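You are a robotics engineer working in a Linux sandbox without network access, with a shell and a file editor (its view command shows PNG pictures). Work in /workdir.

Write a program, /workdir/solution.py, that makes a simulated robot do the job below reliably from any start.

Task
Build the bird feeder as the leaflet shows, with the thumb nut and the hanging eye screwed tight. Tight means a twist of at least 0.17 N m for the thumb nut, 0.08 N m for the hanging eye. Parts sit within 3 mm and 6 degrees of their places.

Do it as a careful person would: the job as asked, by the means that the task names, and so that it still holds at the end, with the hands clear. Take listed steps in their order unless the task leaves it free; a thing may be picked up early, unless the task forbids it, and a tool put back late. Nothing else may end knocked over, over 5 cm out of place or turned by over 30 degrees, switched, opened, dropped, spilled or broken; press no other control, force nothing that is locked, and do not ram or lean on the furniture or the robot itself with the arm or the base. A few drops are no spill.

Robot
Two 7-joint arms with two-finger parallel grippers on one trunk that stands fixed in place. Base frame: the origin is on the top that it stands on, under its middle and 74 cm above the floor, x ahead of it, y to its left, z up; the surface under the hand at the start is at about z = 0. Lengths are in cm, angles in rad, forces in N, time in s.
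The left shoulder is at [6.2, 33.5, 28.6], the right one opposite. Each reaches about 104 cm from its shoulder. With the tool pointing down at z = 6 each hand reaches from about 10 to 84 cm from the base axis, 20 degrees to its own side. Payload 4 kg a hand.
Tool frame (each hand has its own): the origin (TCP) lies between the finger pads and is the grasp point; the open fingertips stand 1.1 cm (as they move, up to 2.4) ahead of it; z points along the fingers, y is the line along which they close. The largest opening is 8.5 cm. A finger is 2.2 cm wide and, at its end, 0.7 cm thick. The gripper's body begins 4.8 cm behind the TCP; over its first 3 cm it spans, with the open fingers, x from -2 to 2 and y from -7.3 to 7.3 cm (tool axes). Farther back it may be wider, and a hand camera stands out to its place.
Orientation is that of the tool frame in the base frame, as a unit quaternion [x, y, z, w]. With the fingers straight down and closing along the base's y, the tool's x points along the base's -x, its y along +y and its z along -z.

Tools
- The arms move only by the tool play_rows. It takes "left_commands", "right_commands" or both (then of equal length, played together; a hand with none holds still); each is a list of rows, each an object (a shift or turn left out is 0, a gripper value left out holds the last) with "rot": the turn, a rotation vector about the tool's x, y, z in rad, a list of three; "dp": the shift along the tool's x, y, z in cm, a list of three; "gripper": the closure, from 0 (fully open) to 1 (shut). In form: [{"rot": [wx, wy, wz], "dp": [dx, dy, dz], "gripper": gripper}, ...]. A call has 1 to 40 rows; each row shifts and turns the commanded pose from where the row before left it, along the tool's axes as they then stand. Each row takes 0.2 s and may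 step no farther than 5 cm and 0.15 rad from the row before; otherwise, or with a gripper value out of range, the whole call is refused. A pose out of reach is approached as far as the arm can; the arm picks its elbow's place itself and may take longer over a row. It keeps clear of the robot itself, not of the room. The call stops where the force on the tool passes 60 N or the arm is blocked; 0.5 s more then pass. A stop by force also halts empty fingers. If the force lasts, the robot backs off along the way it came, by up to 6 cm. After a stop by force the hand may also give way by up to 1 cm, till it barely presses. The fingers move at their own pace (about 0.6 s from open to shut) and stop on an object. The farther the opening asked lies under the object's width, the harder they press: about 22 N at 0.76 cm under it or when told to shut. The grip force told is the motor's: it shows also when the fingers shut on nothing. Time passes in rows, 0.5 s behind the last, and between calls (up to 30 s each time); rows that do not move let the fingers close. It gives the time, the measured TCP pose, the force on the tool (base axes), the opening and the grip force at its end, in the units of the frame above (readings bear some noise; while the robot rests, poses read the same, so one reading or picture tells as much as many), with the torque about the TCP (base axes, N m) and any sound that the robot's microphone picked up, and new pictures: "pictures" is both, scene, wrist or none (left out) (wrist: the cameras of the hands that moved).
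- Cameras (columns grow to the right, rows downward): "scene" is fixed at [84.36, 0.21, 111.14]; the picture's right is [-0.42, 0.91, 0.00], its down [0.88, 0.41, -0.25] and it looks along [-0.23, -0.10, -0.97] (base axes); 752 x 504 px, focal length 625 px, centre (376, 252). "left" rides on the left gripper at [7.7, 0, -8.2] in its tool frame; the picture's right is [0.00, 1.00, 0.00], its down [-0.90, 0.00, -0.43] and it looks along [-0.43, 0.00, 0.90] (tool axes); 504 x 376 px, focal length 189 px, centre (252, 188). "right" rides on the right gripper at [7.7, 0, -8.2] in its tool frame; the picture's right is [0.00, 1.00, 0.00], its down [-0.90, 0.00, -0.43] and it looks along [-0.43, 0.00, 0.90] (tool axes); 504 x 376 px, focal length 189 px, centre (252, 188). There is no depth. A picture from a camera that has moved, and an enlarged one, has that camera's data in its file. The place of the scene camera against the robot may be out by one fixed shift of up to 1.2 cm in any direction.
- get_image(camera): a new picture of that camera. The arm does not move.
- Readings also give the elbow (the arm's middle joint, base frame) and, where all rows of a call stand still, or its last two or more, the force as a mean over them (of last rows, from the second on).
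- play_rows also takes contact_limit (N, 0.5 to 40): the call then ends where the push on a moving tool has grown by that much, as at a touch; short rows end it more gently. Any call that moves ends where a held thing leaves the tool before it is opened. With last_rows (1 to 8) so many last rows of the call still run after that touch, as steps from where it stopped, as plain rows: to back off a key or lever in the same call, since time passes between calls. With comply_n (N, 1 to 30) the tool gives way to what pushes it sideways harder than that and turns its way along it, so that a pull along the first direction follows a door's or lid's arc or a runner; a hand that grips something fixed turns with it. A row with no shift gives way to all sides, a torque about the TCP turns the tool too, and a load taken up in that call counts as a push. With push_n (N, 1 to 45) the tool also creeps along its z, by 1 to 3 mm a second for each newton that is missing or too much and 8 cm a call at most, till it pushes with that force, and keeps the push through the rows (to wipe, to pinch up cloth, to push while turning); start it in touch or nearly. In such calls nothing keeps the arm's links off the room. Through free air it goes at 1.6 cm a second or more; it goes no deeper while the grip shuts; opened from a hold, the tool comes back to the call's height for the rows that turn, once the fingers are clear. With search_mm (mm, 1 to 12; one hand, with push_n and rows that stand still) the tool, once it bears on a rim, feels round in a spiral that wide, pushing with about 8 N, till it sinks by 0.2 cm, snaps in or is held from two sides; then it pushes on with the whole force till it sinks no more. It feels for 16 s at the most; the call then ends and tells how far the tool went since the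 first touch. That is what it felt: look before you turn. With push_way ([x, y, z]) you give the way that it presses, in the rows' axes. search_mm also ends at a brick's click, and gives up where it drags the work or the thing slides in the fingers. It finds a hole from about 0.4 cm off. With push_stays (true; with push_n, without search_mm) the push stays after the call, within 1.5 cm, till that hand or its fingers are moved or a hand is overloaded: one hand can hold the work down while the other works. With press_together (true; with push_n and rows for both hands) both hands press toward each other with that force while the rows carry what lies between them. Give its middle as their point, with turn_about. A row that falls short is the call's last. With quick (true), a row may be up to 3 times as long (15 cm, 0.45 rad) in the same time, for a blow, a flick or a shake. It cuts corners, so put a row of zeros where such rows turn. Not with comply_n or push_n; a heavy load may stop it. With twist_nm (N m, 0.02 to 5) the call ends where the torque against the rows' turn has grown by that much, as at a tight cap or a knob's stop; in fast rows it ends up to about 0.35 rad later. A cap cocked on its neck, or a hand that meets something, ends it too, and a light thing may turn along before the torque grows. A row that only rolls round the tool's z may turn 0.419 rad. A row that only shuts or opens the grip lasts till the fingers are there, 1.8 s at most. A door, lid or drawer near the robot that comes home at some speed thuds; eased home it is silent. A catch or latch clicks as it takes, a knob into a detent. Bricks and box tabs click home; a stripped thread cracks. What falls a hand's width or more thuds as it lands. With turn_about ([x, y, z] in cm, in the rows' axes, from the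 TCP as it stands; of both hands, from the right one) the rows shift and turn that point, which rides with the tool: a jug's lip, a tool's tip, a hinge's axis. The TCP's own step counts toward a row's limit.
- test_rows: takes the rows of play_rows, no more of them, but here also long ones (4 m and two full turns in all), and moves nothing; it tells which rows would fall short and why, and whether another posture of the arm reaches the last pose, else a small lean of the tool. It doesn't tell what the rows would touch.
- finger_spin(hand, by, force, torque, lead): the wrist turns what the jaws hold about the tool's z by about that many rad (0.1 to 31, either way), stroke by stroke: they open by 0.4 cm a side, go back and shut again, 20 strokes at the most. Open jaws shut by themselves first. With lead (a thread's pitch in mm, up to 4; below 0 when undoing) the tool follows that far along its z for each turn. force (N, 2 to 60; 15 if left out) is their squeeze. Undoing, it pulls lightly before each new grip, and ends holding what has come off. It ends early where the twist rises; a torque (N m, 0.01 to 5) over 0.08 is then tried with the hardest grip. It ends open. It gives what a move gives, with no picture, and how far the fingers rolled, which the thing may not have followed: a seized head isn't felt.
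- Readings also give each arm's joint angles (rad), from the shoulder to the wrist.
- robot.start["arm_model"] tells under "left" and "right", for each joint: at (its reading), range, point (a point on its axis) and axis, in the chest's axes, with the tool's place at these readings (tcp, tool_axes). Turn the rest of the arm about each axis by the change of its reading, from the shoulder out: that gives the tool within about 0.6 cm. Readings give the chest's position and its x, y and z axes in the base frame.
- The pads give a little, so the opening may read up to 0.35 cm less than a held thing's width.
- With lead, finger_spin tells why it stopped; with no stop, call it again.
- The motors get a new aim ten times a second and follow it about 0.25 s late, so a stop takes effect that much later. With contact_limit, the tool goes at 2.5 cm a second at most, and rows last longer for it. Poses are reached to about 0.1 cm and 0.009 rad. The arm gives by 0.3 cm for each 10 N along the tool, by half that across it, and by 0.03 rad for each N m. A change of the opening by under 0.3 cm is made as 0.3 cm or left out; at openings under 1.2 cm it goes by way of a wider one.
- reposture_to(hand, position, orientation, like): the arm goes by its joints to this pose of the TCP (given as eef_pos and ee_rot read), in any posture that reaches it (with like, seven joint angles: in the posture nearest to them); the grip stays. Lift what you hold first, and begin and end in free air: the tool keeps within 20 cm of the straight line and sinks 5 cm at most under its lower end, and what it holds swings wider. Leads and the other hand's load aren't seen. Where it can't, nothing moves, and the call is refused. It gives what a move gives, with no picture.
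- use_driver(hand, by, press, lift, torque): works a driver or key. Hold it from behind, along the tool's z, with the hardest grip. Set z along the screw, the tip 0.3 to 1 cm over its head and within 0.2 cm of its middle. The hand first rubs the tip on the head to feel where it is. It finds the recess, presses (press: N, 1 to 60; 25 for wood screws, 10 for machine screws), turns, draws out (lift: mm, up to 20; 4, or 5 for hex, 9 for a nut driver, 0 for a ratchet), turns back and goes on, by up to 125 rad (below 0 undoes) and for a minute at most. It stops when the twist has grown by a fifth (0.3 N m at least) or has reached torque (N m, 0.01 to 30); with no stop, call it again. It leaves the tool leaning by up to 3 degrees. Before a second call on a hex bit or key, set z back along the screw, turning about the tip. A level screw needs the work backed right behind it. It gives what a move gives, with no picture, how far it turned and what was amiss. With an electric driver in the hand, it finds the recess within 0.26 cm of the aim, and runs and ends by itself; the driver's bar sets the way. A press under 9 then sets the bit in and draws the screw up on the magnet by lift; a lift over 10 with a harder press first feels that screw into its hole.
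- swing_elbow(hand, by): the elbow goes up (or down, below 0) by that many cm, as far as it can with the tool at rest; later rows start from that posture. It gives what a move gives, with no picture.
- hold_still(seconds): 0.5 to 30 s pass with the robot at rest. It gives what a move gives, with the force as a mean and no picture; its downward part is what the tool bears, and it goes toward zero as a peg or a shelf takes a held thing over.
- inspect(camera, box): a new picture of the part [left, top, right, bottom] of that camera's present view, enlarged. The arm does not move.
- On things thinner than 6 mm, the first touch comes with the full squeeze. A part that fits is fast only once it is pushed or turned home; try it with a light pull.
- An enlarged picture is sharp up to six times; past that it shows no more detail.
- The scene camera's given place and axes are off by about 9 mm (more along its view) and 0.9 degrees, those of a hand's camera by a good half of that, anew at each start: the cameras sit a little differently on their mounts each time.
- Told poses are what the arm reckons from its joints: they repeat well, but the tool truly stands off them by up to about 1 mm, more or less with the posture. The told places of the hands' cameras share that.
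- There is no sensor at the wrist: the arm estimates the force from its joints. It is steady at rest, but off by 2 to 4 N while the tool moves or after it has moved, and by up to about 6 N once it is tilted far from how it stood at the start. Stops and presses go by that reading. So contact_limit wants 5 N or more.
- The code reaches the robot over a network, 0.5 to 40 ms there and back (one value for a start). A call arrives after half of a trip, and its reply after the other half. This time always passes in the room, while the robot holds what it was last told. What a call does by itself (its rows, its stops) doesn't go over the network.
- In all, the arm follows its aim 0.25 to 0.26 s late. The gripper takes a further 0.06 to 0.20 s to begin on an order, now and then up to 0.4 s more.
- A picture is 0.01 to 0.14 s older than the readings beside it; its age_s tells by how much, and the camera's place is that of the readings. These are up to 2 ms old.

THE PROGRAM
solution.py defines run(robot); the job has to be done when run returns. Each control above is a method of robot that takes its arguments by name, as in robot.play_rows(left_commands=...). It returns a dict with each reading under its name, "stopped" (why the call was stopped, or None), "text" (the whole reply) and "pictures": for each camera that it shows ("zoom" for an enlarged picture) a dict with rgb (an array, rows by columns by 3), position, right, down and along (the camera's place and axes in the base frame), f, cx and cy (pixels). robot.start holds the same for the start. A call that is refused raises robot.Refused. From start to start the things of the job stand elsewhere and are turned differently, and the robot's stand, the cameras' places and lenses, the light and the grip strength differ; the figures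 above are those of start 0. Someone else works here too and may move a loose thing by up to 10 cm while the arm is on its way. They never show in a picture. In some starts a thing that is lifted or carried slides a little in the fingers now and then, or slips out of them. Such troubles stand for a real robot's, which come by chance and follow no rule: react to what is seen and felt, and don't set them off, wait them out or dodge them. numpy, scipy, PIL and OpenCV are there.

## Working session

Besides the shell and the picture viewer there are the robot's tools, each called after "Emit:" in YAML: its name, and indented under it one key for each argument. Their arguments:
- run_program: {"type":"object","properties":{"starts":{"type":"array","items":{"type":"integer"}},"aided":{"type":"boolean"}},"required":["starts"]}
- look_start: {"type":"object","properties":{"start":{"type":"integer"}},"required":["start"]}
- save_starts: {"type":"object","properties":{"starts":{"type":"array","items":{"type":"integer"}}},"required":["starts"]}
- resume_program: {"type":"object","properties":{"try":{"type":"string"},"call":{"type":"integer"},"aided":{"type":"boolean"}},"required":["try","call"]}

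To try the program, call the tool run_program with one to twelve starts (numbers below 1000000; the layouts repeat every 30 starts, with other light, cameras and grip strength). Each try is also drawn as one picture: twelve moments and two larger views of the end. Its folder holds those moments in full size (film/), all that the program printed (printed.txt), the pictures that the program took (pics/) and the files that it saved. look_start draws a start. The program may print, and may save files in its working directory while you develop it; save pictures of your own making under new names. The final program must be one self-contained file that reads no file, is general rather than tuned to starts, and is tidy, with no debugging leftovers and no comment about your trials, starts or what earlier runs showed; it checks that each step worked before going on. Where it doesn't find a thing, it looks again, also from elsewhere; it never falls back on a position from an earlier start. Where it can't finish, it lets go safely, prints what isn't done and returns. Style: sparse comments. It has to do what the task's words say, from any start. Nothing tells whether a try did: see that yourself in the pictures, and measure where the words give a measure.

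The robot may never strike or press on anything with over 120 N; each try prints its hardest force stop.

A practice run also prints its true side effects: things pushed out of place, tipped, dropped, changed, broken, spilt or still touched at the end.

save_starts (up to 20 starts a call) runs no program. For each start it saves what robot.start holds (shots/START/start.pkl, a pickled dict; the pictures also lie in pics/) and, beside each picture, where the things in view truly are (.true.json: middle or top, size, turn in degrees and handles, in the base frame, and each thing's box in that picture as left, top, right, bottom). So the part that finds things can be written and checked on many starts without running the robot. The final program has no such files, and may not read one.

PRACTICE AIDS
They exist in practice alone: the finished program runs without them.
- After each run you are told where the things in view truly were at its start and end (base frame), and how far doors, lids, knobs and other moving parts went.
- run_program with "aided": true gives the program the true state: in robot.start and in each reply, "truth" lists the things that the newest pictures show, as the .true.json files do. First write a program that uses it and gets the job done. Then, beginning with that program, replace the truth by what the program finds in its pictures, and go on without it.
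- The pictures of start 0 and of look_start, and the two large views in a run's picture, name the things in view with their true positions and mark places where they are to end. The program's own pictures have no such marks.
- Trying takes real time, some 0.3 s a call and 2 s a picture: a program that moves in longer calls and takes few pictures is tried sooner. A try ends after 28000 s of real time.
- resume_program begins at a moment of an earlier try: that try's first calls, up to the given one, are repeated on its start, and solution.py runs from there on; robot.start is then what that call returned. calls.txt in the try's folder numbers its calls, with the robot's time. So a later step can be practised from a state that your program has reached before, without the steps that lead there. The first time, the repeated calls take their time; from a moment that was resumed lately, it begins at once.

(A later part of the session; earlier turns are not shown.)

```bash
cd /workdir && wc -l dev/*.py && cat dev/a_base.py dev/b_kin.py dev/c_solid.py
```

```text
   121 dev/a_base.py
    85 dev/b_kin.py
   176 dev/c_solid.py
    91 dev/d_parts.py
    25 dev/dims.py
   442 dev/e_move.py
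     4 dev/ed.py
    17 dev/ext.py
   259 dev/f_see.py
   149 dev/f_spot.py
    41 dev/fake.py
   283 dev/g_look.py
    18 dev/gv.py
   276 dev/h_plan.py
   314 dev/k_work.py
    89 dev/m_main.py
     9 dev/sheet.py
    48 dev/t1.py
     7 dev/t2.py
    18 dev/t3.py
     9 dev/t4.py
     1 dev/t_all.py
     6 dev/t_res.py
     6 dev/t_survey.py
    14 dev/t_x.py
    49 dev/x0.py
    25 dev/x1.py
    71 dev/x2.py
  2653 total
"""Builds the bird feeder of the leaflet. Lengths are in cm, angles in rad unless named otherwise."""
import contextlib
import functools
import itertools
import math
from dataclasses import dataclass, field, replace

import cv2
import numpy as np
from scipy.optimize import least_squares
from scipy.spatial.transform import Rotation

PI = math.pi
DEG = PI / 180
UP = np.array([0.0, 0.0, 1.0])
HANDS = ("left", "right")


class Failed(Exception):
    """A step did not work out."""


def vec(*values):
    return np.array(values, float)


def norm(v):
    return float(np.linalg.norm(v))


def unit(v):
    v = np.asarray(v, float)
    return v / np.maximum(np.linalg.norm(v, axis=-1, keepdims=True), 1e-12)


def wrap(angle, period=2 * PI):
    return (angle + period / 2) % period - period / 2


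def turn(rotvec):
    return Rotation.from_rotvec(rotvec).as_matrix()


def rotvec_of(matrix):
    return Rotation.from_matrix(matrix).as_rotvec()


def about(axis, angles):
    """Rotation matrices about one unit axis."""
    x, y, z = axis
    k = np.array([[0, -z, y], [z, 0, -x], [-y, x, 0]], float)
    angles = np.asarray(angles, float)[..., None, None]
    return np.eye(3) + np.sin(angles) * k + (1 - np.cos(angles)) * (k @ k)


def rot_x(angle):
    return about((1, 0, 0), angle)


def rot_y(angle):
    return about((0, 1, 0), angle)


def rot_z(angle):
    return about((0, 0, 1), angle)


def heading(angle):
    return vec(math.cos(angle), math.sin(angle), 0)


def bearing(v):
    return math.atan2(v[1], v[0])


def tool_axes(yaw, lean=0.0):
    """Fingers down, the camera on the side of yaw; a lean above 0 lays the hand over towards its camera."""
    return rot_z(yaw) @ rot_y(lean) @ np.diag([1.0, -1.0, -1.0])


class Pose:
    def __init__(self, p=(0, 0, 0), R=None):
        self.p = np.array(p, float)
        self.R = np.eye(3) if R is None else np.array(R, float)

    def __matmul__(self, other):
        if isinstance(other, Pose):
            return Pose(self.p + self.R @ other.p, self.R @ other.R)
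        return np.asarray(other, float) @ self.R.T + self.p

    def inverse(self):
        return Pose(-self.R.T @ self.p, self.R.T)

    def local(self, points):
        return (np.asarray(points, float) - self.p) @ self.R

    def shifted(self, by):
        return Pose(self.p + by, self.R)

    def turned(self, rotvec, centre):
        R = turn(rotvec)
        return Pose(centre + R @ (self.p - centre), R @ self.R)

    def apart(self, other, lever=15):
        """The distance to another pose, with a turn counted at a lever's end."""
        return math.hypot(norm(other.p - self.p), lever * np.linalg.norm(other.R - self.R) / math.sqrt(2))

    def steps_to(self, goal, step, swing):
        w = rotvec_of(self.R.T @ goal.R)
        n = max(1, math.ceil(max(norm(goal.p - self.p) / step, norm(w) / swing)))
        return [Pose(self.p + (goal.p - self.p) * k / n, self.R @ turn(w * k / n)) for k in range(1, n + 1)]

    @property
    def yaw(self):
        return bearing(self.R[:, 0])

    @property
    def tilt(self):
        return math.acos(np.clip(self.R[2, 2], -1, 1))


# ---------------------------------------------------------------- arm kinematics

class Chain:
    """Forward and inverse kinematics of one arm."""

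    def __init__(self, model, chest):
        self.axes = unit(model["axis"])
        self.points = np.array(model["point"]) + chest
        self.tool = Pose(np.array(model["tcp"]) + chest, Rotation.from_matrix(np.array(model["tool_axes"]).T).as_matrix())
        self.at = np.array(model["at"])
        self.low, self.high = np.array(model["range"]).T
        points, axes, tcp, R = (a[0] for a in self.forward(np.zeros((1, 7))))
        self.signs = np.sign(axes[np.arange(7), [2, 1, 2, 1, 2, 1, 2]])
        self.upright = R[:]
        self.shoulder = vec(*points[0, :2], points[1, 2])
        self.upper, self.fore, self.wrist = np.diff([points[1, 2], points[3, 2], points[5, 2], tcp[2]])

    def forward(self, q):
        R, t = np.tile(np.eye(3), (len(q), 1, 1)), np.zeros((len(q), 3))
        points, axes = [], []
        for j in range(7):
            points.append(R @ self.points[j] + t)
            axes.append(R @ self.axes[j])
            R = R @ about(self.axes[j], q[:, j] - self.at[j])
            t = points[-1] - R @ self.points[j]
        return np.stack(points, 1), np.stack(axes, 1), R @ self.tool.p + t, R @ self.tool.R

    def settle(self, q, pose, rounds=3):
        """The least change of the joints that brings the tool to a pose, and what is left of the way."""
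        for k in range(rounds + 1):
            points, axes, tcp, R = self.forward(q)
            error = np.hstack([(pose.p - tcp) / 100, Rotation.from_matrix(pose.R @ R.transpose(0, 2, 1)).as_rotvec()])
            if k == rounds:
                return q, np.linalg.norm(error, axis=1)
            J = np.concatenate([np.cross(axes, (tcp[:, None] - points) / 100), axes], 2)
            move = np.linalg.solve(J.transpose(0, 2, 1) @ J + 1e-4 * np.eye(6), error[..., None])
            q = q + (J @ move)[..., 0]

    def room(self, q):
        return np.minimum(q - self.low, self.high - q).min(-1)

    def postures(self, pose, swivels=(0, 0.35, -0.35, 0.7, -0.7, 1.05, -1.05)):
        """Joint angles that reach a pose with the elbow up, and how far the elbow is swung in each."""
        line = pose.p - self.wrist * pose.R[:, 2] - self.shoulder
        span = norm(line)
        if not 26 < span < self.upper + self.fore - 0.6:
            return np.zeros((0, 7)), np.zeros(0)
        line = line / span
        along = (span ** 2 + self.upper ** 2 - self.fore ** 2) / (2 * span)
        swivels = np.array(swivels, float)
        elbow = along * line + math.sqrt(self.upper ** 2 - along ** 2) * about(line, swivels) @ unit(UP - line * line[2])
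        t = np.zeros((len(swivels), 7))
        R = np.tile(np.eye(3), (len(swivels), 1, 1))
        for j, way in ((0, elbow), (2, span * line - elbow), (4, np.tile(pose.R[:, 2], (len(swivels), 1)))):
            d = np.einsum("nji,nj->ni", R, unit(way))
            t[:, j], t[:, j + 1] = np.arctan2(d[:, 1], d[:, 0]), np.arccos(np.clip(d[:, 2], -1, 1))
            R = R @ rot_z(t[:, j]) @ rot_y(t[:, j + 1])
        rest = R.transpose(0, 2, 1) @ pose.R @ self.upright.T
        t[:, 6] = np.arctan2(rest[:, 1, 0], rest[:, 0, 0])
        found = []
        for flips in itertools.product((False, True), repeat=3):
            other = t.copy()
            for j in np.flatnonzero(flips) * 2:
                other[:, [j, j + 2]] += PI
                other[:, j + 1] *= -1
            found.append(wrap(other * self.signs))
        q, swivels = np.vstack(found), np.tile(swivels, 8)
        keep = self.room(q) > 0.05
        if not keep.any():
            return np.zeros((0, 7)), np.zeros(0)
        q, left = self.settle(q[keep], pose)
        good = (left < 0.003) & (self.room(q) > 0.12)
        return q[good], swivels[keep][good]

    def follow(self, q, poses):
        """The joints along a way of the tool from each posture, and which postures stay within reach."""
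        track, good = [], np.ones(len(q), bool)
        for pose in poses:
            after, left = self.settle(q, pose, 2)
            good &= (left < 0.004) & (self.room(after) > 0.08) & (np.abs(after - q).max(1) < 0.6)
            q = after
            track.append(q)
        return np.stack(track, 1), good


# ---------------------------------------------------------------- solids

def polygon_distance(corners, points):
    sides = np.roll(corners, -1, 0) - corners
    dx, dy = points[:, :1] - corners[:, 0], points[:, 1:] - corners[:, 1]
    t = np.clip((dx * sides[:, 0] + dy * sides[:, 1]) / (sides ** 2).sum(1), 0, 1)
    distance = np.sqrt(((dx - t * sides[:, 0]) ** 2 + (dy - t * sides[:, 1]) ** 2).min(1))
    crosses = ((dy >= 0) != (dy >= sides[:, 1])) & ((sides[:, 0] * dy > sides[:, 1] * dx) == (sides[:, 1] > 0))
    return np.where(crosses.sum(1) % 2 == 1, -distance, distance)


def spaced(a, b, spacing):
    n = max(1, round(norm(b - a) / spacing))
    return a + (np.arange(n)[:, None] + 0.5) / n * (b - a)


def outward_normals(corners):
    sides = unit(np.roll(corners, -1, 0) - corners)
    return np.column_stack([sides[:, 1], -sides[:, 0]])


def quads(grid):
    """The four-sided faces of a grid of points that closes on itself along its first axis."""
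    after = np.roll(grid, -1, 0)
    return np.stack([grid[:, :-1], grid[:, 1:], after[:, 1:], after[:, :-1]], 2).reshape(-1, 4, 3)


class Lathe:
    """A solid of revolution about its frame's z, from an anticlockwise profile of (r, z)."""

    def __init__(self, profile, frame=None, painted=True):
        self.profile, self.painted = np.array(profile, float), painted
        self.frame = frame or Pose()
        self.normals = outward_normals(self.profile)
        r, z = self.profile.T
        self.filled = np.column_stack([np.where(r > 0, r, -r.max()), z])
        self.centre = self.frame @ vec(0, 0, (z.min() + z.max()) / 2)
        self.radius = math.hypot(r.max(), np.ptp(z) / 2)

    def distance(self, points):
        p = self.frame.local(points)
        return polygon_distance(self.filled, np.column_stack([np.hypot(p[:, 0], p[:, 1]), p[:, 2]]))

    def skin(self, spacing):
        points = []
        for a, b in zip(self.profile, np.roll(self.profile, -1, 0)):
            for r, z in np.linspace(a, b, math.ceil(norm(b - a) / spacing), endpoint=False):
                angles = np.linspace(0, 2 * PI, max(1, math.ceil(2 * PI * r / spacing)), endpoint=False)
                points.append(np.column_stack([r * np.cos(angles), r * np.sin(angles), 0 * angles + z]))
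        return self.frame @ np.vstack(points)

    def facets(self):
        angles = np.linspace(0, 2 * PI, 13 if self.profile[:, 0].max() < 1.5 else 25)
        r, z = self.profile.T[:, :, None]
        return quads(self.frame @ np.stack([r * np.cos(angles), r * np.sin(angles), z + 0 * angles], -1))

    def edges(self, eye, spacing):
        """Points on creases and outlines as seen from eye, their directions, and the way out of the solid."""
        eye = self.frame.local(eye)
        points, ways, outs = [np.zeros((0, 3))], [np.zeros((0, 3))], [np.zeros((0, 3))]
        for k, (r, z) in enumerate(self.profile):
            before, after = self.normals[k - 1], self.normals[k]
            if r > 0:
                angles = np.linspace(0, 2 * PI, max(12, round(2 * PI * r / spacing)), endpoint=False)
                c, s = np.cos(angles), np.sin(angles)
                facing = np.outer(eye[0] * c + eye[1] * s - r, [before[0], after[0]]) + (eye[2] - z) * vec(before[1], after[1]) > 0
                convex = before[0] * after[1] > before[1] * after[0]
                rim = (facing[:, 0] != facing[:, 1]) & convex
                keep = rim | (facing.all(1) & (before @ after < 0.8))
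                points.append(np.column_stack([r * c, r * s, 0 * c + z])[keep])
                ways.append(np.column_stack([-s, c, 0 * c])[keep])
                outs.append((np.column_stack([c, s, 0 * c + 1]) * (before + after)[[0, 0, 1]])[keep])
            r2, z2 = self.profile[(k + 1) % len(self.profile)]
            if after[0] > 0.05:
                cosine = (r - after[1] * (eye[2] - z) / after[0]) / max(math.hypot(eye[0], eye[1]), 1e-6)
                for side in (-1, 1) if abs(cosine) < 1 else ():
                    out = heading(bearing(eye) + side * math.acos(cosine))
                    a, b = r * out + z * UP, r2 * out + z2 * UP
                    points.append(spaced(a, b, spacing))
                    ways.append(np.tile(unit(b - a), (len(points[-1]), 1)))
                    outs.append(np.tile(after[0] * out + after[1] * UP, (len(points[-1]), 1)))
        return self.frame @ np.vstack(points), np.vstack(ways) @ self.frame.R.T, np.vstack(outs) @ self.frame.R.T


class Prism:
    """An anticlockwise polygon of (x, y) drawn out along its frame's z."""
    painted = True

    def __init__(self, corners, z0, z1, frame=None):
        self.corners, self.z0, self.z1 = np.array(corners, float), z0, z1
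        self.frame = frame or Pose()
        low, high = vec(*self.corners.min(0), z0), vec(*self.corners.max(0), z1)
        self.centre, self.radius = self.frame @ ((low + high) / 2), norm(high - low) / 2

    def distance(self, points):
        p = self.frame.local(points)
        d = np.column_stack([polygon_distance(self.corners, p[:, :2]), np.maximum(self.z0 - p[:, 2], p[:, 2] - self.z1)])
        return np.minimum(d.max(1), 0) + np.linalg.norm(np.maximum(d, 0), axis=1)

    def skin(self, spacing):
        rim = np.vstack([np.linspace(a, b, math.ceil(norm(b - a) / spacing), endpoint=False)
                         for a, b in zip(self.corners, np.roll(self.corners, -1, 0))])
        levels = np.linspace(self.z0, self.z1, math.ceil((self.z1 - self.z0) / spacing) + 1)
        return self.frame @ np.vstack([np.column_stack([rim, np.full(len(rim), z)]) for z in levels])

    def facets(self):
        ends = self.frame @ np.array([[(*corner, z) for z in (self.z0, self.z1)] for corner in self.corners])
        return np.vstack([quads(ends)] + [ends[[0, k, k + 1, k + 2]].transpose(1, 0, 2) for k in range(1, len(ends) - 2)])

    def edges(self, eye, spacing):
        eye = self.frame.local(eye)
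        facing = ((eye[:2] - self.corners) * outward_normals(self.corners)).sum(1) > 0
        lines = []
        for k, (a, b) in enumerate(zip(self.corners, np.roll(self.corners, -1, 0))):
            lines.append((vec(*a, self.z0), vec(*b, self.z0), facing[k], eye[2] < self.z0))
            lines.append((vec(*a, self.z1), vec(*b, self.z1), facing[k], eye[2] > self.z1))
            lines.append((vec(*a, self.z0), vec(*a, self.z1), facing[k], facing[k - 1]))
        points, ways, outs = [np.zeros((0, 3))], [np.zeros((0, 3))], [np.zeros((0, 3))]
        for a, b, one, other in lines:
            if one or other:
                points.append(spaced(a, b, spacing))
                ways.append(np.tile(unit(b - a), (len(points[-1]), 1)))
                outs.append(points[-1] - self.frame.local(self.centre))
        return self.frame @ np.vstack(points), np.vstack(ways) @ self.frame.R.T, np.vstack(outs) @ self.frame.R.T


def box(x0, x1, y0, y1, z0, z1, frame=None):
    return Prism([(x0, y0), (x1, y0), (x1, y1), (x0, y1)], z0, z1, frame)


def cylinder(r, z0, z1, frame=None, bore=0.0):
    return Lathe([(bore, z0), (r, z0), (r, z1), (bore, z1)], frame)


def torus(r, wire, frame):
    return Lathe([(r + wire * math.cos(a), wire * math.sin(a)) for a in np.arange(12) * PI / 6], frame)


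def distance_to(solids, points, within):
    """Signed distance of points from a group of solids; exact where it is under within."""
    distance = np.full(len(points), float(within))
    for solid in solids:
        near = np.flatnonzero(((points - solid.centre) ** 2).sum(1) < (solid.radius + max(within, 0)) ** 2)
        if len(near):
            distance[near] = np.minimum(distance[near], solid.distance(points[near]))
    return distance


ALONG_X = Pose(R=[[0, 0, 1], [1, 0, 0], [0, 1, 0]])


def fingertip(gap):
    """How far the fingertips stand ahead of the TCP."""
    return math.sqrt(5.7 ** 2 - (gap / 2 - 0.52) ** 2) - 3.26


def hand_solids(gap):
    """The pads and the rest of the hand, in the tool frame."""
    h, t = gap / 2, fingertip(gap)
    pads, rest = [], []
    for frame in (Pose(), Pose(R=rot_z(PI))):
        link = frame @ ALONG_X
        pads.append(box(-1.1, 1.1, h, h + 0.7, t - 3.75, t, frame))
        rest += [box(-0.8, 0.8, h + 0.7, h + 1.4, t - 3.8, t - 0.45, frame),
                 Prism([(h + 0.1, t - 3.8), (h + 0.1, t - 5), (5.6, -9.4), (7.1, -9.4), (7.1, -7), (h + 3.7, t - 4.3),
                        (h + 1.4, t - 3.8)], -1.4, 1.4, link),
                 Prism([(0.5, -9), (2, -9), (h + 1.2, t - 5), (h + 0.1, t - 4.6)], -2, 2, link)]
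    rest += [Prism([(-1.6, -5.1), (-4.4, -8.6), (-4.2, -10.3), (4.2, -10.3), (4.4, -8.6), (1.6, -5.1)], -1.6, 1.6, ALONG_X),
             cylinder(3.9, -22, -10.1),
             box(-5.8, -3.2, -1.8, 1.8, -13.2, -9.0),
             box(-1.3, 1.3, -1.3, 1.3, -2.7, -0.1, Pose((7.7, 0, -8.2), rot_y(-25.5 * DEG))),
             box(3.5, 7.8, -0.7, 0.7, -13.6, -10.2),
             box(3.5, 8.6, -4.6, 4.6, -18, -14)]
    return pads, rest
```

```bash
cd /workdir && cat dev/d_parts.py dev/e_move.py
```

```text
# ---------------------------------------------------------------- the things

FLOOR, BOSS_TOP, ROD_TOP, SOCKET_RADIUS, SOCKET_TOP = 0.8, 1.43, 22.5, 6.2, 2.1
SOCKETS = [Pose(SOCKET_RADIUS * heading(a) + FLOOR * UP, rot_z(a + PI / 2)) for a in PI / 4 + np.arange(4) * PI / 2]


def socket_walls(frame, height):
    walls = []
    for side in (frame, frame @ Pose(R=rot_z(PI))):
        walls += [box(0.75, 1.04, -0.64, 0.64, 0, height, side), box(-0.75, 0.75, 0.35, 0.64, 0, height, side)]
    return walls


SOLIDS = {
    "base": [Lathe([(0, 0), (7.99, 0), (7.99, 1.65), (7.55, 1.65), (7.55, FLOOR), (2.5, FLOOR), (2.39, BOSS_TOP), (0, BOSS_TOP)]),
             Lathe([(0, BOSS_TOP), (0.3, BOSS_TOP), (0.3, ROD_TOP - 0.15), (0.2, ROD_TOP), (0, ROD_TOP)], painted=False)]
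    + [wall for socket in SOCKETS for wall in socket_walls(socket, SOCKET_TOP - FLOOR)],
    "perch": [Lathe([(0, -2.5), (0.5, -2.5), (0.6, -2.4), (0.6, 2.4), (0.5, 2.5), (0, 2.5)], Pose((0, 0, 4.0)) @ ALONG_X),
              box(-0.69, 0.69, -0.29, 0.29, 0, 3.5)],
    "cone": [Lathe([(0.37, 0), (2.05, 0), (2.05, 0.3), (0.9, 1.5), (0.9, 2.78), (0.37, 2.78)])],
    "ring": [Lathe([(2.55, 0), (2.95, 0), (2.95, 3.18), (2.55, 3.18), (2.55, 2.5), (2.19, 2.5), (2.19, 0.7), (2.55, 0.7)])],
    "tube": [cylinder(2.5, 0, 5.47, bore=2.18)],
    "roof": [Lathe([(0.37, 0.72), (5.5, 0.72), (5.5, 0.92), (1.18, 2.65), (1.18, 4.58), (0.37, 4.58)])],
    "nut": [Lathe([(0.33, 0), (0.8, 0), (0.8, 0.5), (1.26, 0.5), (1.26, 1.5), (0.33, 1.5)])],
    "eye": [Lathe([(0.415, 0), (0.95, 0), (1, 0.05), (1, 1.39), (0.9, 1.5), (0, 1.5), (0, 0.7), (0.33, 0.7), (0.33, 0.085)]),
            torus(1.07, 0.28, Pose((0, 0, 2.57), rot_x(PI / 2)))],
    "holder": [box(-3, 3, -9.5, 9.5, 0, 1.2)]
    + [wall for y in (-7.5, -2.5, 2.5, 7.5) for wall in socket_walls(Pose((0, y, 1.2)), 1.0)],
    "leaflet": [Prism([(-9.7, 0), (9.7, 0), (9.7, 26.5), (3.5, 26.5)], -21, 21, ALONG_X)],
    "trunk": [cylinder(5.5, 0, 11), cylinder(4.5, 0, 150, Pose((-7.5, 0, 0))), box(-70, -7.5, -1, 1, 0, 150)],
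}
SKINS = {kind: np.vstack([s.skin(0.8) for s in solids]) for kind, solids in SOLIDS.items() if kind not in ("leaflet", "trunk")}
FACETS = {kind: np.vstack([s.facets() for s in solids]) for kind, solids in SOLIDS.items()}
PAINTED = {kind: np.vstack([s.facets() for s in solids if s.painted]) for kind, solids in SOLIDS.items()}
COUNTS = {"base": 1, "leaflet": 1, "holder": 1, "roof": 1, "ring": 2, "perch": 4, "cone": 1, "nut": 1, "tube": 2, "eye": 1}
FIXTURES = ("base", "leaflet", "holder")
# Where to look on things that others can rest on, and at what heights.
ON_TOP = {"holder": [(0, y) for y in (-7.5, -2.5, 2.5, 7.5)], "base": list(itertools.product((-4, 4), repeat=2))}
LEDGES = {"holder": (1.2, 2.2), "base": (FLOOR,)}
# The tilts about its x, in degrees, at which a thing can rest.
RESTS = {"base": (0,), "holder": (0,), "perch": (0, 86), "cone": (0, 115, 180), "ring": (0, 90), "tube": (0, 90),
         "roof": (0, 140, 180), "nut": (0, 90, 180), "eye": (0, 108)}
# Colours against the table's: hue and its reach in degrees, and the least depth of colour.
TINTS = {"green": (205, 32, 0.08), "yellow": (-77, 12, 0.25), "wood": (-54, 11, 0.08), "orange": (-32, 14, 0.2),
         "blue": (139, 20, 0.035), "steel": (115, 30, 0.03)}
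TINT_OF = {"base": "green", "ring": "green", "cone": "yellow", "nut": "yellow", "perch": "wood", "holder": "wood",
           "roof": "orange", "tube": "blue", "eye": "steel"}
ROUND = ("cone", "ring", "tube", "roof", "nut")
SCREWED = ("nut", "eye")
DISH = SOLIDS["base"][0].skin(2.0)
BOUNDS = {kind: (solids[0].centre, max(norm(s.centre - solids[0].centre) + s.radius for s in solids))
          for kind, solids in SOLIDS.items()}


@dataclass(eq=False)
class Thing:
    kind: str
    pose: Pose
    doubt: float = 0.0
    fitted: bool = False

    @property
    def centre(self):
        return self.pose @ BOUNDS[self.kind][0]

    @property
    def level(self):
        return abs(self.pose.R[2, 2]) > 0.995

    def distance(self, points, within):
        distance = np.full(len(points), float(within))
        near = np.flatnonzero(((points - self.centre) ** 2).sum(1) < (BOUNDS[self.kind][1] + max(within, 0)) ** 2)
        if len(near):
            distance[near] = distance_to(SOLIDS[self.kind], self.pose.local(points[near]), within)
        return distance


@dataclass(eq=False)
class Seat:
    """Where a part belongs, in the base's frame, and how deep it goes in there."""
    kind: str
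    pose: Pose
    depth: float


STEPS = [[Seat("perch", socket, SOCKET_TOP - FLOOR) for socket in SOCKETS]] + [
    [Seat(kind, Pose(z * UP), depth)] for kind, z, depth in (
        ("cone", 1.5, 0.0), ("ring", FLOOR, 0.5), ("tube", 3.3, 0.7), ("ring", 8.1, 0.7), ("tube", 10.6, 0.7),
        ("roof", 15.32, 0.7), ("nut", 19.92, 2.58), ("eye", 21.82, 0.68))]


# ---------------------------------------------------------------- moving

OPEN = 8.5
HIGH = 40.0
ROW_STEP, ROW_SWING = 4.5, 0.14
LEVERS = vec(80, 80, 60, 60, 30, 35, 12)


class Blocked(Failed):
    """The arm did not get where it was sent."""


@dataclass
class Leg:
    """A straight piece of a way: where it ends, the opening, the room to keep and what may be touched."""
    pose: Pose
    gap: float = OPEN
    room: float = 1.5
    load: np.ndarray = None
    spare: tuple = ()
    table: float = 0.4


class Arm:
    def __init__(self, rig, name):
        self.rig, self.name = rig, name
        self.chain = Chain(rig.state["arm_model"][name], np.array(rig.state["chest position"]))
        self.side = 1 if name == "left" else -1
        self.aim = self.pose
        self.held, self.hold, self.grip, self.setbacks = None, None, None, 0
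        self.camera = HandCamera(self)
        self.skins = {}

    @property
    def other(self):
        return self.rig.arms["right" if self.name == "left" else "left"]

    def reading(self, key):
        return self.rig.state[f"{self.name}_{key}"]

    @property
    def pose(self):
        return Pose(self.reading("eef_pos"), Rotation.from_quat(self.reading("ee_rot")).as_matrix())

    @property
    def q(self):
        return np.array([self.reading("joint angles")])

    @property
    def gap(self):
        return self.reading("finger_gap")

    @property
    def load(self):
        return None if self.held is None else self.hold @ SKINS[self.held.kind]

    def leg(self, pose, room):
        return Leg(pose, self.gap, room, self.load)

    def skin(self, gap):
        key = round(min(gap, OPEN) * 5)
        if key not in self.skins:
            pads, rest = hand_solids(key / 5)
            self.skins[key] = np.vstack([s.skin(0.6) for s in pads] + [s.skin(1.0 if s.radius < 5 else 1.5) for s in rest])
        return self.skins[key]

    def balls(self, q):
        """Centres and radii of balls that cover the links, from the elbow to the wrist first."""
        points, _, tcp, R = self.chain.forward(q)
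        shoulder, elbow, wrist, flange = (points[:, j] for j in (1, 3, 5, 6))
        centres = [elbow + t * (wrist - elbow) for t in np.linspace(0, 1, 7)] + [(wrist + flange) / 2]
        centres += [shoulder + t * (elbow - shoulder) for t in np.linspace(0.3, 0.85, 5)]
        centres += [flange, tcp - 7 * R[:, :, 2], tcp]
        return np.stack(centres, 1), vec(8, 6, 5, 5, 5, 7, 8, 6, 6, 6, 6, 6, 7, 9.5, 10, 5)

    def obstacles(self, whole):
        """Balls to keep out of: round the column and the shoulder, or round the whole arm."""
        balls = [(vec(*self.chain.shoulder[:2], z), 5.7) for z in np.arange(0, 24, 2.5)]
        balls += [(self.chain.shoulder, 10.0), (self.chain.shoulder + 6 * UP, 9.0)]
        if whole:
            centres, radii = self.balls(self.q)
            balls += zip(centres[0], radii + 2)
        return balls

    def screen(self, whole):
        """Balls behind which the arm hides things."""
        return [(centre, 0.7 * radius + 1.2) for centre, radius in self.obstacles(whole)]

    def tool_clear(self, poses, leg):
        """Whether the hand and its load keep their room at these poses."""
        skin = self.skin(leg.gap)
        hand = np.vstack([pose @ skin for pose in poses])
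        if hand[:, 2].min() < leg.table:
            return False
        points = hand if leg.load is None else np.vstack([hand] + [pose @ leg.load for pose in poses])
        low, high = points.min(0), points.max(0)
        for thing in self.rig.things:
            room = leg.room + self.rig.caution * thing.doubt
            if thing is self.held or thing in leg.spare:
                continue
            if norm(thing.centre - np.clip(thing.centre, low, high)) < BOUNDS[thing.kind][1] + room:
                if thing.distance(points, room + 0.01).min() < room:
                    return False
        for centre, room in self.other.obstacles(not self.rig.planning) + self.obstacles(False):
            if norm(centre - np.clip(centre, low, high)) < room and np.linalg.norm(points - centre, axis=1).min() < room:
                return False
        return True

    def links_clear(self, track):
        """For each track of joint angles, whether the links stay clear."""
        centres, radii = self.balls(track.reshape(-1, 7))
        centres, radii = centres[:, :13], radii[:13]
        points, room = centres.reshape(-1, 3), np.tile(radii, len(centres))
        good = points[:, 2] > room + (2.5 if self.rig.planning else 1.5)
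        for thing in self.rig.things:
            good &= thing.distance(points, 14) > room + self.rig.caution * (0.3 + self.rig.planning + thing.doubt)
        others, sizes = map(np.array, zip(*self.other.obstacles(not self.rig.planning)))
        good &= (np.linalg.norm(points[:, None] - others, axis=2) - sizes).min(1) > room
        return good.reshape(len(track), -1).all(1) & (centres[:, 0, 2] > 28 + 3 * self.rig.planning).reshape(len(track), -1).all(1)

    def way_clear(self, start, legs):
        for leg in legs:
            if not self.tool_clear(start.steps_to(leg.pose, max(1.0, 1.5 * leg.room), 0.15), leg):
                return False
            start = leg.pose
        return True

    def can_follow(self, q, start, legs):
        """The postures among q from which the arm can go the way, and the joints on it."""
        poses = []
        for leg in legs:
            poses += start.steps_to(leg.pose, ROW_STEP, ROW_SWING)
            start = leg.pose
        track, good = self.chain.follow(q, poses)
        if good.any():
            good[good] = self.links_clear(track[good])
        return good, track

    def postures_for(self, legs):
        """The postures at the first leg's end from which the other legs can be gone, each with a cost."""
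        q, swivels = self.chain.postures(legs[0].pose)
        if not len(q):
            return q, swivels
        good, track = self.can_follow(q, legs[0].pose, legs)
        return q[good], (np.abs(swivels) + self.strain(track))[good]

    def strain(self, track):
        """How near tracks come to a joint's end or to a stretched or twisted wrist."""
        tight = np.maximum(0, 0.35 - np.abs(track[:, :, 5]).min(1)) + np.maximum(0, 0.35 - self.chain.room(track).min(1))
        return 4 * tight + 1.5 * np.maximum(0, np.abs(track[:, :, 4]).max(1) - 1.8)

    def overhead(self, pose, height):
        """A pose at that height above the given one, drawn in to what the arm reaches."""
        p = vec(*pose.p[:2], max(height, pose.p[2]))
        line = p - self.chain.wrist * pose.R[:, 2] - self.chain.shoulder
        if p[2] - pose.p[2] > 0.1:
            span = norm(line[:2])
            wanted = np.clip(span, 0.9 * max(line[2], 30) - 4, math.sqrt(max(68 ** 2 - line[2] ** 2, 1)))
            p[:2] += line[:2] / span * (wanted - span)
        return Pose(p, pose.R)

    def arc(self, a, b, roll):
        """Poses from a to b round the shoulder, with that roll about the vertical."""
        u, v = a.p - self.chain.shoulder, b.p - self.chain.shoulder
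        sweep, rest = wrap(bearing(v) - bearing(u)), rotvec_of(a.R.T @ rot_z(-roll) @ b.R)
        for t in np.linspace(0, 1, 2 + int(max(abs(sweep) / 0.35, abs(roll) / 1.5)))[1:]:
            out = ((1 - t) * norm(u[:2]) + t * norm(v[:2])) * heading(bearing(u) + t * sweep)
            yield Pose(self.chain.shoulder + out + ((1 - t) * u[2] + t * v[2]) * UP, rot_z(t * roll) @ a.R @ turn(t * rest))

    def crossings(self, start, goal, height):
        """Ways that go up to a height, across with any roll, and down."""
        a, b = self.overhead(start, height), self.overhead(goal, height)
        for roll in sorted(wrap(b.yaw - a.yaw) + vec(0, -2 * PI, 2 * PI), key=abs):
            if abs(roll) < 7.5:
                yield [self.leg(a, 0.5)] + [self.leg(pose, 2.5) for pose in self.arc(a, b, roll)] + [self.leg(goal, 0.5)]

    def lift(self, pose, q):
        """For each posture, the highest pose over the given one that it reaches with ease, and the joints there."""
        poses, raised = [pose] * len(q), q.copy()
        for height in (h for h in (16, 22, 31, HIGH) if h > pose.p[2]):
            for top in (pose.shifted((height - pose.p[2]) * UP), self.overhead(pose, height)):
                good, track = self.can_follow(q, pose, [self.leg(top, 0.3)])
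                good &= self.chain.room(track[:, -1]) > 0.25
                if good.any() and self.way_clear(pose, [self.leg(top, 0.3)]):
                    poses, raised[good] = [top if g else old for g, old in zip(good, poses)], track[good, -1]
        return poses, raised

    def route(self, goals):
        """Joint angles that lead, on straight lines, to one of the given postures; grown from both ends."""
        ends = self.chain.forward(np.vstack([self.q, goals]))[2]

        def free(a, b):
            line = np.linspace(a, b, 2 + int(np.abs(b - a) @ LEVERS / 3))
            for track in np.array_split(line, 1 + len(line) // 8):
                _, _, tcp, R = self.chain.forward(track)
                room = min(3.0, 0.2 + 0.2 * np.linalg.norm(tcp[:, None] - ends, axis=2).min())
                leg = Leg(None, self.gap, room, self.load, table=room)
                if not self.links_clear(track[None])[0] or not self.tool_clear(list(map(Pose, tcp, R)), leg):
                    return False
            return True

        def grow(tree, towards, most):
            way = min(tree, key=lambda way: np.abs(way[-1] - towards) @ LEVERS)
            q = way[-1] + (towards - way[-1]) * min(1, most / max(np.abs(towards - way[-1]) @ LEVERS, 1e-6))
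            if free(way[-1], q):
                tree.append(way + [q])
                return tree[-1]
            return None

        way = next(([self.q[0], q] for q in goals if free(self.q[0], q)), None)
        trees, span = ([[self.q[0]]], [[q] for q in goals]), np.vstack([self.q, goals])
        low, high = np.maximum(span.min(0) - 0.9, self.chain.low + 0.25), np.minimum(span.max(0) + 0.9, self.chain.high - 0.25)
        for k in range(0 if way else 600):
            one = grow(trees[k % 2], self.rig.random.uniform(low, high), self.rig.random.uniform(10, 80))
            other = one and grow(trees[1 - k % 2], one[-1], math.inf)
            if other:
                way = (one + other[-2::-1])[::-1 if k % 2 else 1]
                break
        while way and len(way) > 1:
            way = way[next((k for k in range(len(way) - 1, 1, -1) if free(way[0], way[k])), 1):]
            yield way[0]

    def hop(self, q):
        """Goes by the joints in short hops, so that the robot keeps to the straight line between them."""
        line = list(np.linspace(self.q[0], q, 2 + int(np.max(np.abs(q - self.q[0]) * np.minimum(LEVERS, 50)) / 25))[1:])
        while line:
            p, R = (value[0] for value in self.chain.forward(line[0][None])[2:])
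            try:
                self.command("reposture_to", hand=self.name, position=p.tolist(),
                             orientation=Rotation.from_matrix(R).as_quat().tolist(), like=line[0].tolist())
            except self.rig.robot.Refused:
                if np.abs(line[0] - self.q[0]).max() < 0.15:
                    return False
                line.insert(0, (self.q[0] + line[0]) / 2)
                continue
            self.aim = self.pose
            LOG('hop', round(np.abs(self.q[0] - line[0]).max(), 2), round(norm(self.pose.p - p), 2), self.rig.state['time'])
            if np.abs(self.q[0] - line.pop(0)).max() > 0.3:
                return False
        return True

    def try_way(self, way, legs, strain=math.inf):
        """Goes a way if it is free and ends in a posture from which the legs can be gone."""
        good, track = self.can_follow(self.q, self.pose, way)
        if good[0]:
            good, track = self.can_follow(track[:, -1], legs[0].pose, legs)
        if not good[0] or self.strain(track)[0] > strain or not self.way_clear(self.pose, way):
            return False
        return self.accepts(way + legs[1:]) and self.go([leg.pose for leg in way])

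    def back_off(self):
        """Rises till the hand and its load are free of everything."""
        for _ in range(12):
            if self.pose.p[2] > HIGH or self.tool_clear([self.pose], replace(self.leg(None, 0.4), table=1.0)):
                break
            self.go([self.pose.shifted(2.5 * UP)], step=1.0, contact_limit=12)

    def travel(self, legs):
        """Goes to the first leg's end, in a posture from which the other legs can be gone."""
        self.back_off()
        start, goal = self.pose, legs[0].pose
        postures, costs = self.postures_for(legs)
        if not len(postures):
            raise Blocked("no posture reaches the place")
        if norm(goal.p - start.p) < 15 and self.try_way([self.leg(goal, min(legs[0].room, 0.8))], legs):
            return
        for height in sorted({max(h, min(start.p[2], goal.p[2])) for h in (13, 22, 31, HIGH)}):
            if any(self.try_way(way, legs, costs.min() + 0.6) for way in self.crossings(start, goal, height)):
                return
        (raised,), _ = self.lift(start, self.q)
        if self.accepts([Leg(raised)]):
            self.go([raised], strict=False)
        tops, postures = self.lift(goal, postures)
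        for _ in range(3):
            order = np.argsort(costs + np.abs(postures - self.q) @ LEVERS / 300)[:3]
            if all(self.hop(q) for q in self.route(postures[order])) and min(map(self.pose.apart, tops)) < 3:
                if self.try_way([self.leg(goal, 0.3)], legs):
                    return
                costs[np.abs(postures - self.q).sum(1).argmin()] += 10
        raise Blocked("no free way to the place")

    def rows(self, poses, step=ROW_STEP, swing=ROW_SWING):
        """Rows go on from the commanded pose, which is kept in aim."""
        if self.aim.apart(self.pose, 25) > 0.6:
            self.aim = self.pose
        rows, last = [], self.aim
        for goal in poses:
            if rows and last.apart(goal) < 1e-3:
                continue
            for pose in last.steps_to(goal, step, swing):
                rows.append({"dp": last.local(pose.p).tolist(), "rot": rotvec_of(last.R.T @ pose.R).tolist()})
                last = pose
        return rows

    def accepts(self, legs):
        """Whether the robot itself sees no trouble on a way."""
        rows = self.rows([leg.pose for leg in legs], 30, 0.6)
        try:
            return "fall short" not in self.rig.robot.test_rows(**{f"{self.name}_commands": rows})["text"]
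        except self.rig.robot.Refused:
            return True

    def command(self, control, **arguments):
        reply = self.rig.call(control, **arguments)
        if self.held and (self.gap < min(0.25, self.grip.width - 0.4) or "left the tool" in (reply["stopped"] or "")):
            self.drop()
        return reply

    def play(self, rows, **options):
        for k in range(0, len(rows), 40):
            reply = self.command("play_rows", **{f"{self.name}_commands": rows[k:k + 40]}, **options)
            if reply["stopped"]:
                break
        return reply

    def drop(self):
        thing, self.held = self.held, None
        thing.pose, self.aim = self.pose @ self.hold, self.pose
        self.rig.forget(thing)
        raise Failed(f"the {thing.kind} slipped out of the fingers")

    def go(self, poses, step=ROW_STEP, swing=ROW_SWING, strict=True, rest=0, **options):
        rows, start, goal = self.rows(poses, step, swing), self.aim, poses[-1]
        stopped = self.play(rows + [{}] * rest, **options)["stopped"]
        self.aim = self.pose if stopped else goal
        if stopped and "row's line" in stopped and len(poses) == 1:
            self.aim = min(start.steps_to(goal, 0.02, 0.002), key=self.pose.apart)
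        if strict and (stopped or self.pose.apart(goal) > 1.0):
            raise Blocked(f"the {self.name} arm fell short by {self.pose.apart(goal):.1f} cm ({stopped})")
        return not stopped

    def go_exactly(self, goal):
        """In free air, to within the arm's finest step."""
        for _ in range(3):
            self.go([goal], rest=2)
            off, turned = self.pose.p - goal.p, rotvec_of(self.pose.R @ goal.R.T)
            if np.abs(off).max() < 0.075 and norm(turned) < 0.009:
                break
            self.aim = Pose(goal.p + off * (np.abs(off) > 0.05), self.pose.R if norm(turned) >= 0.009 else goal.R)

    def set_gap(self, gap):
        return self.play([{"gripper": float(np.clip(1 - gap / 8.53, 0, 1))}])

    def park(self):
        """Takes the arm off to its side; tells whether it moved."""
        places = [(angle, vec(*self.chain.shoulder[:2], HIGH + 2) + 36 * heading(self.side * angle)) for angle in (1.1, 0.8, 1.4, 0.5)]
        if any(norm(self.pose.p - place) < 3 for _, place in places):
            return False
        for (angle, place), more in itertools.product(places, (0, 0.8, -0.8)):
            yaw = self.pose.yaw + self.side * angle - bearing(self.pose.p - self.chain.shoulder)
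            with contextlib.suppress(Blocked):
                self.travel([self.leg(Pose(place, tool_axes(yaw + more)), 2.5)])
                break
        return True


class Rig:
    """The robot and what is known of the table."""

    def __init__(self, robot):
        self.robot, self.state = robot, dict(robot.start)
        self.things = [Thing("trunk", Pose())]
        self.ground, self.riders, self.barred, self.lost = [], [], [], {}
        self.planning, self.caution, self.active, self.random = False, 1.0, None, np.random.default_rng(0)
        self.arms = {name: Arm(self, name) for name in HANDS}
        self.scene = SceneCamera(self)

    def call(self, control, **arguments):
        reply = getattr(self.robot, control)(**arguments)
        self.state.update(reply)
        return reply

    @contextlib.contextmanager
    def supposing(self, thing=None, pose=None):
        """Plans as if the idle arm were parked, and a thing stood at a pose."""
        planning, real = self.planning, thing and (thing.pose, thing.doubt)
        self.planning = True
        if thing:
            thing.pose, thing.doubt = pose, 0.0
        try:
            yield
        finally:
            self.planning = planning
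            if thing:
                thing.pose, thing.doubt = real

    def of_kind(self, kind):
        return [thing for thing in self.things if thing.kind == kind]

    def workers(self):
        return [arm for arm in self.arms.values() if arm.camera.calibrated]

    def loose(self):
        held = [arm.held for arm in self.arms.values()]
        return [thing for thing in self.things if thing.kind in TINT_OF and not thing.fitted and thing not in held]

    def missing(self):
        kinds = [thing.kind for thing in self.things + self.riders]
        return [kind for kind, count in COUNTS.items() if kinds.count(kind) < count]

    def floors(self, thing):
        """The heights of what a thing there may rest on."""
        under = [other for other in self.things if thing.kind not in FIXTURES and other.distance(thing.centre[None], 7)[0] < 6]
        return [0.0] + [z for other in under for z in LEDGES.get(other.kind, ())]

    def plausible(self, thing):
        """Whether a thing rests on something and runs into nothing."""
        points, others = thing.pose @ SKINS[thing.kind], [other for other in self.things if other is not thing]
        if any(other.distance(points, 0.1).min() < -0.35 - other.doubt or norm(other.centre - thing.centre) < 1 for other in others):
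            return False
        lowest = min(points[:, 2].min(), thing.pose.p[2])
        feet = points[points[:, 2] < points[:, 2].min() + 0.3]
        return abs(lowest) < 0.45 or (lowest > 0 and any(np.median(other.distance(feet, 1)) < 0.35 for other in others))

    def add(self, thing):
        self.things.append(thing)
        if thing.kind != "leaflet":
            self.ground.append(thing.centre[:2])
        if thing.kind == "base" and "base" in self.lost:
            old, self.things = self.lost["base"], self.things + self.riders
            pose = Pose(thing.pose.p, rot_z(old.yaw + wrap(thing.pose.yaw - old.yaw, PI / 2)))
            thing.pose, self.riders = old, []
            self.move(thing, pose, thing.doubt)

    def move(self, thing, pose, doubt=0.0):
        """What is fitted goes with the base."""
        for rider in self.things if thing.kind == "base" else ():
            if rider.fitted:
                rider.pose = pose @ thing.pose.inverse() @ rider.pose
        thing.pose, thing.doubt = pose, doubt

    def forget(self, thing):
        self.lost[thing.kind] = thing.pose
        if thing.kind == "base":
            self.riders = [other for other in self.things if other.fitted]
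        self.things = [other for other in self.things if other is not thing and other not in self.riders]

    @property
    def base(self):
        return self.of_kind("base")[0]
```

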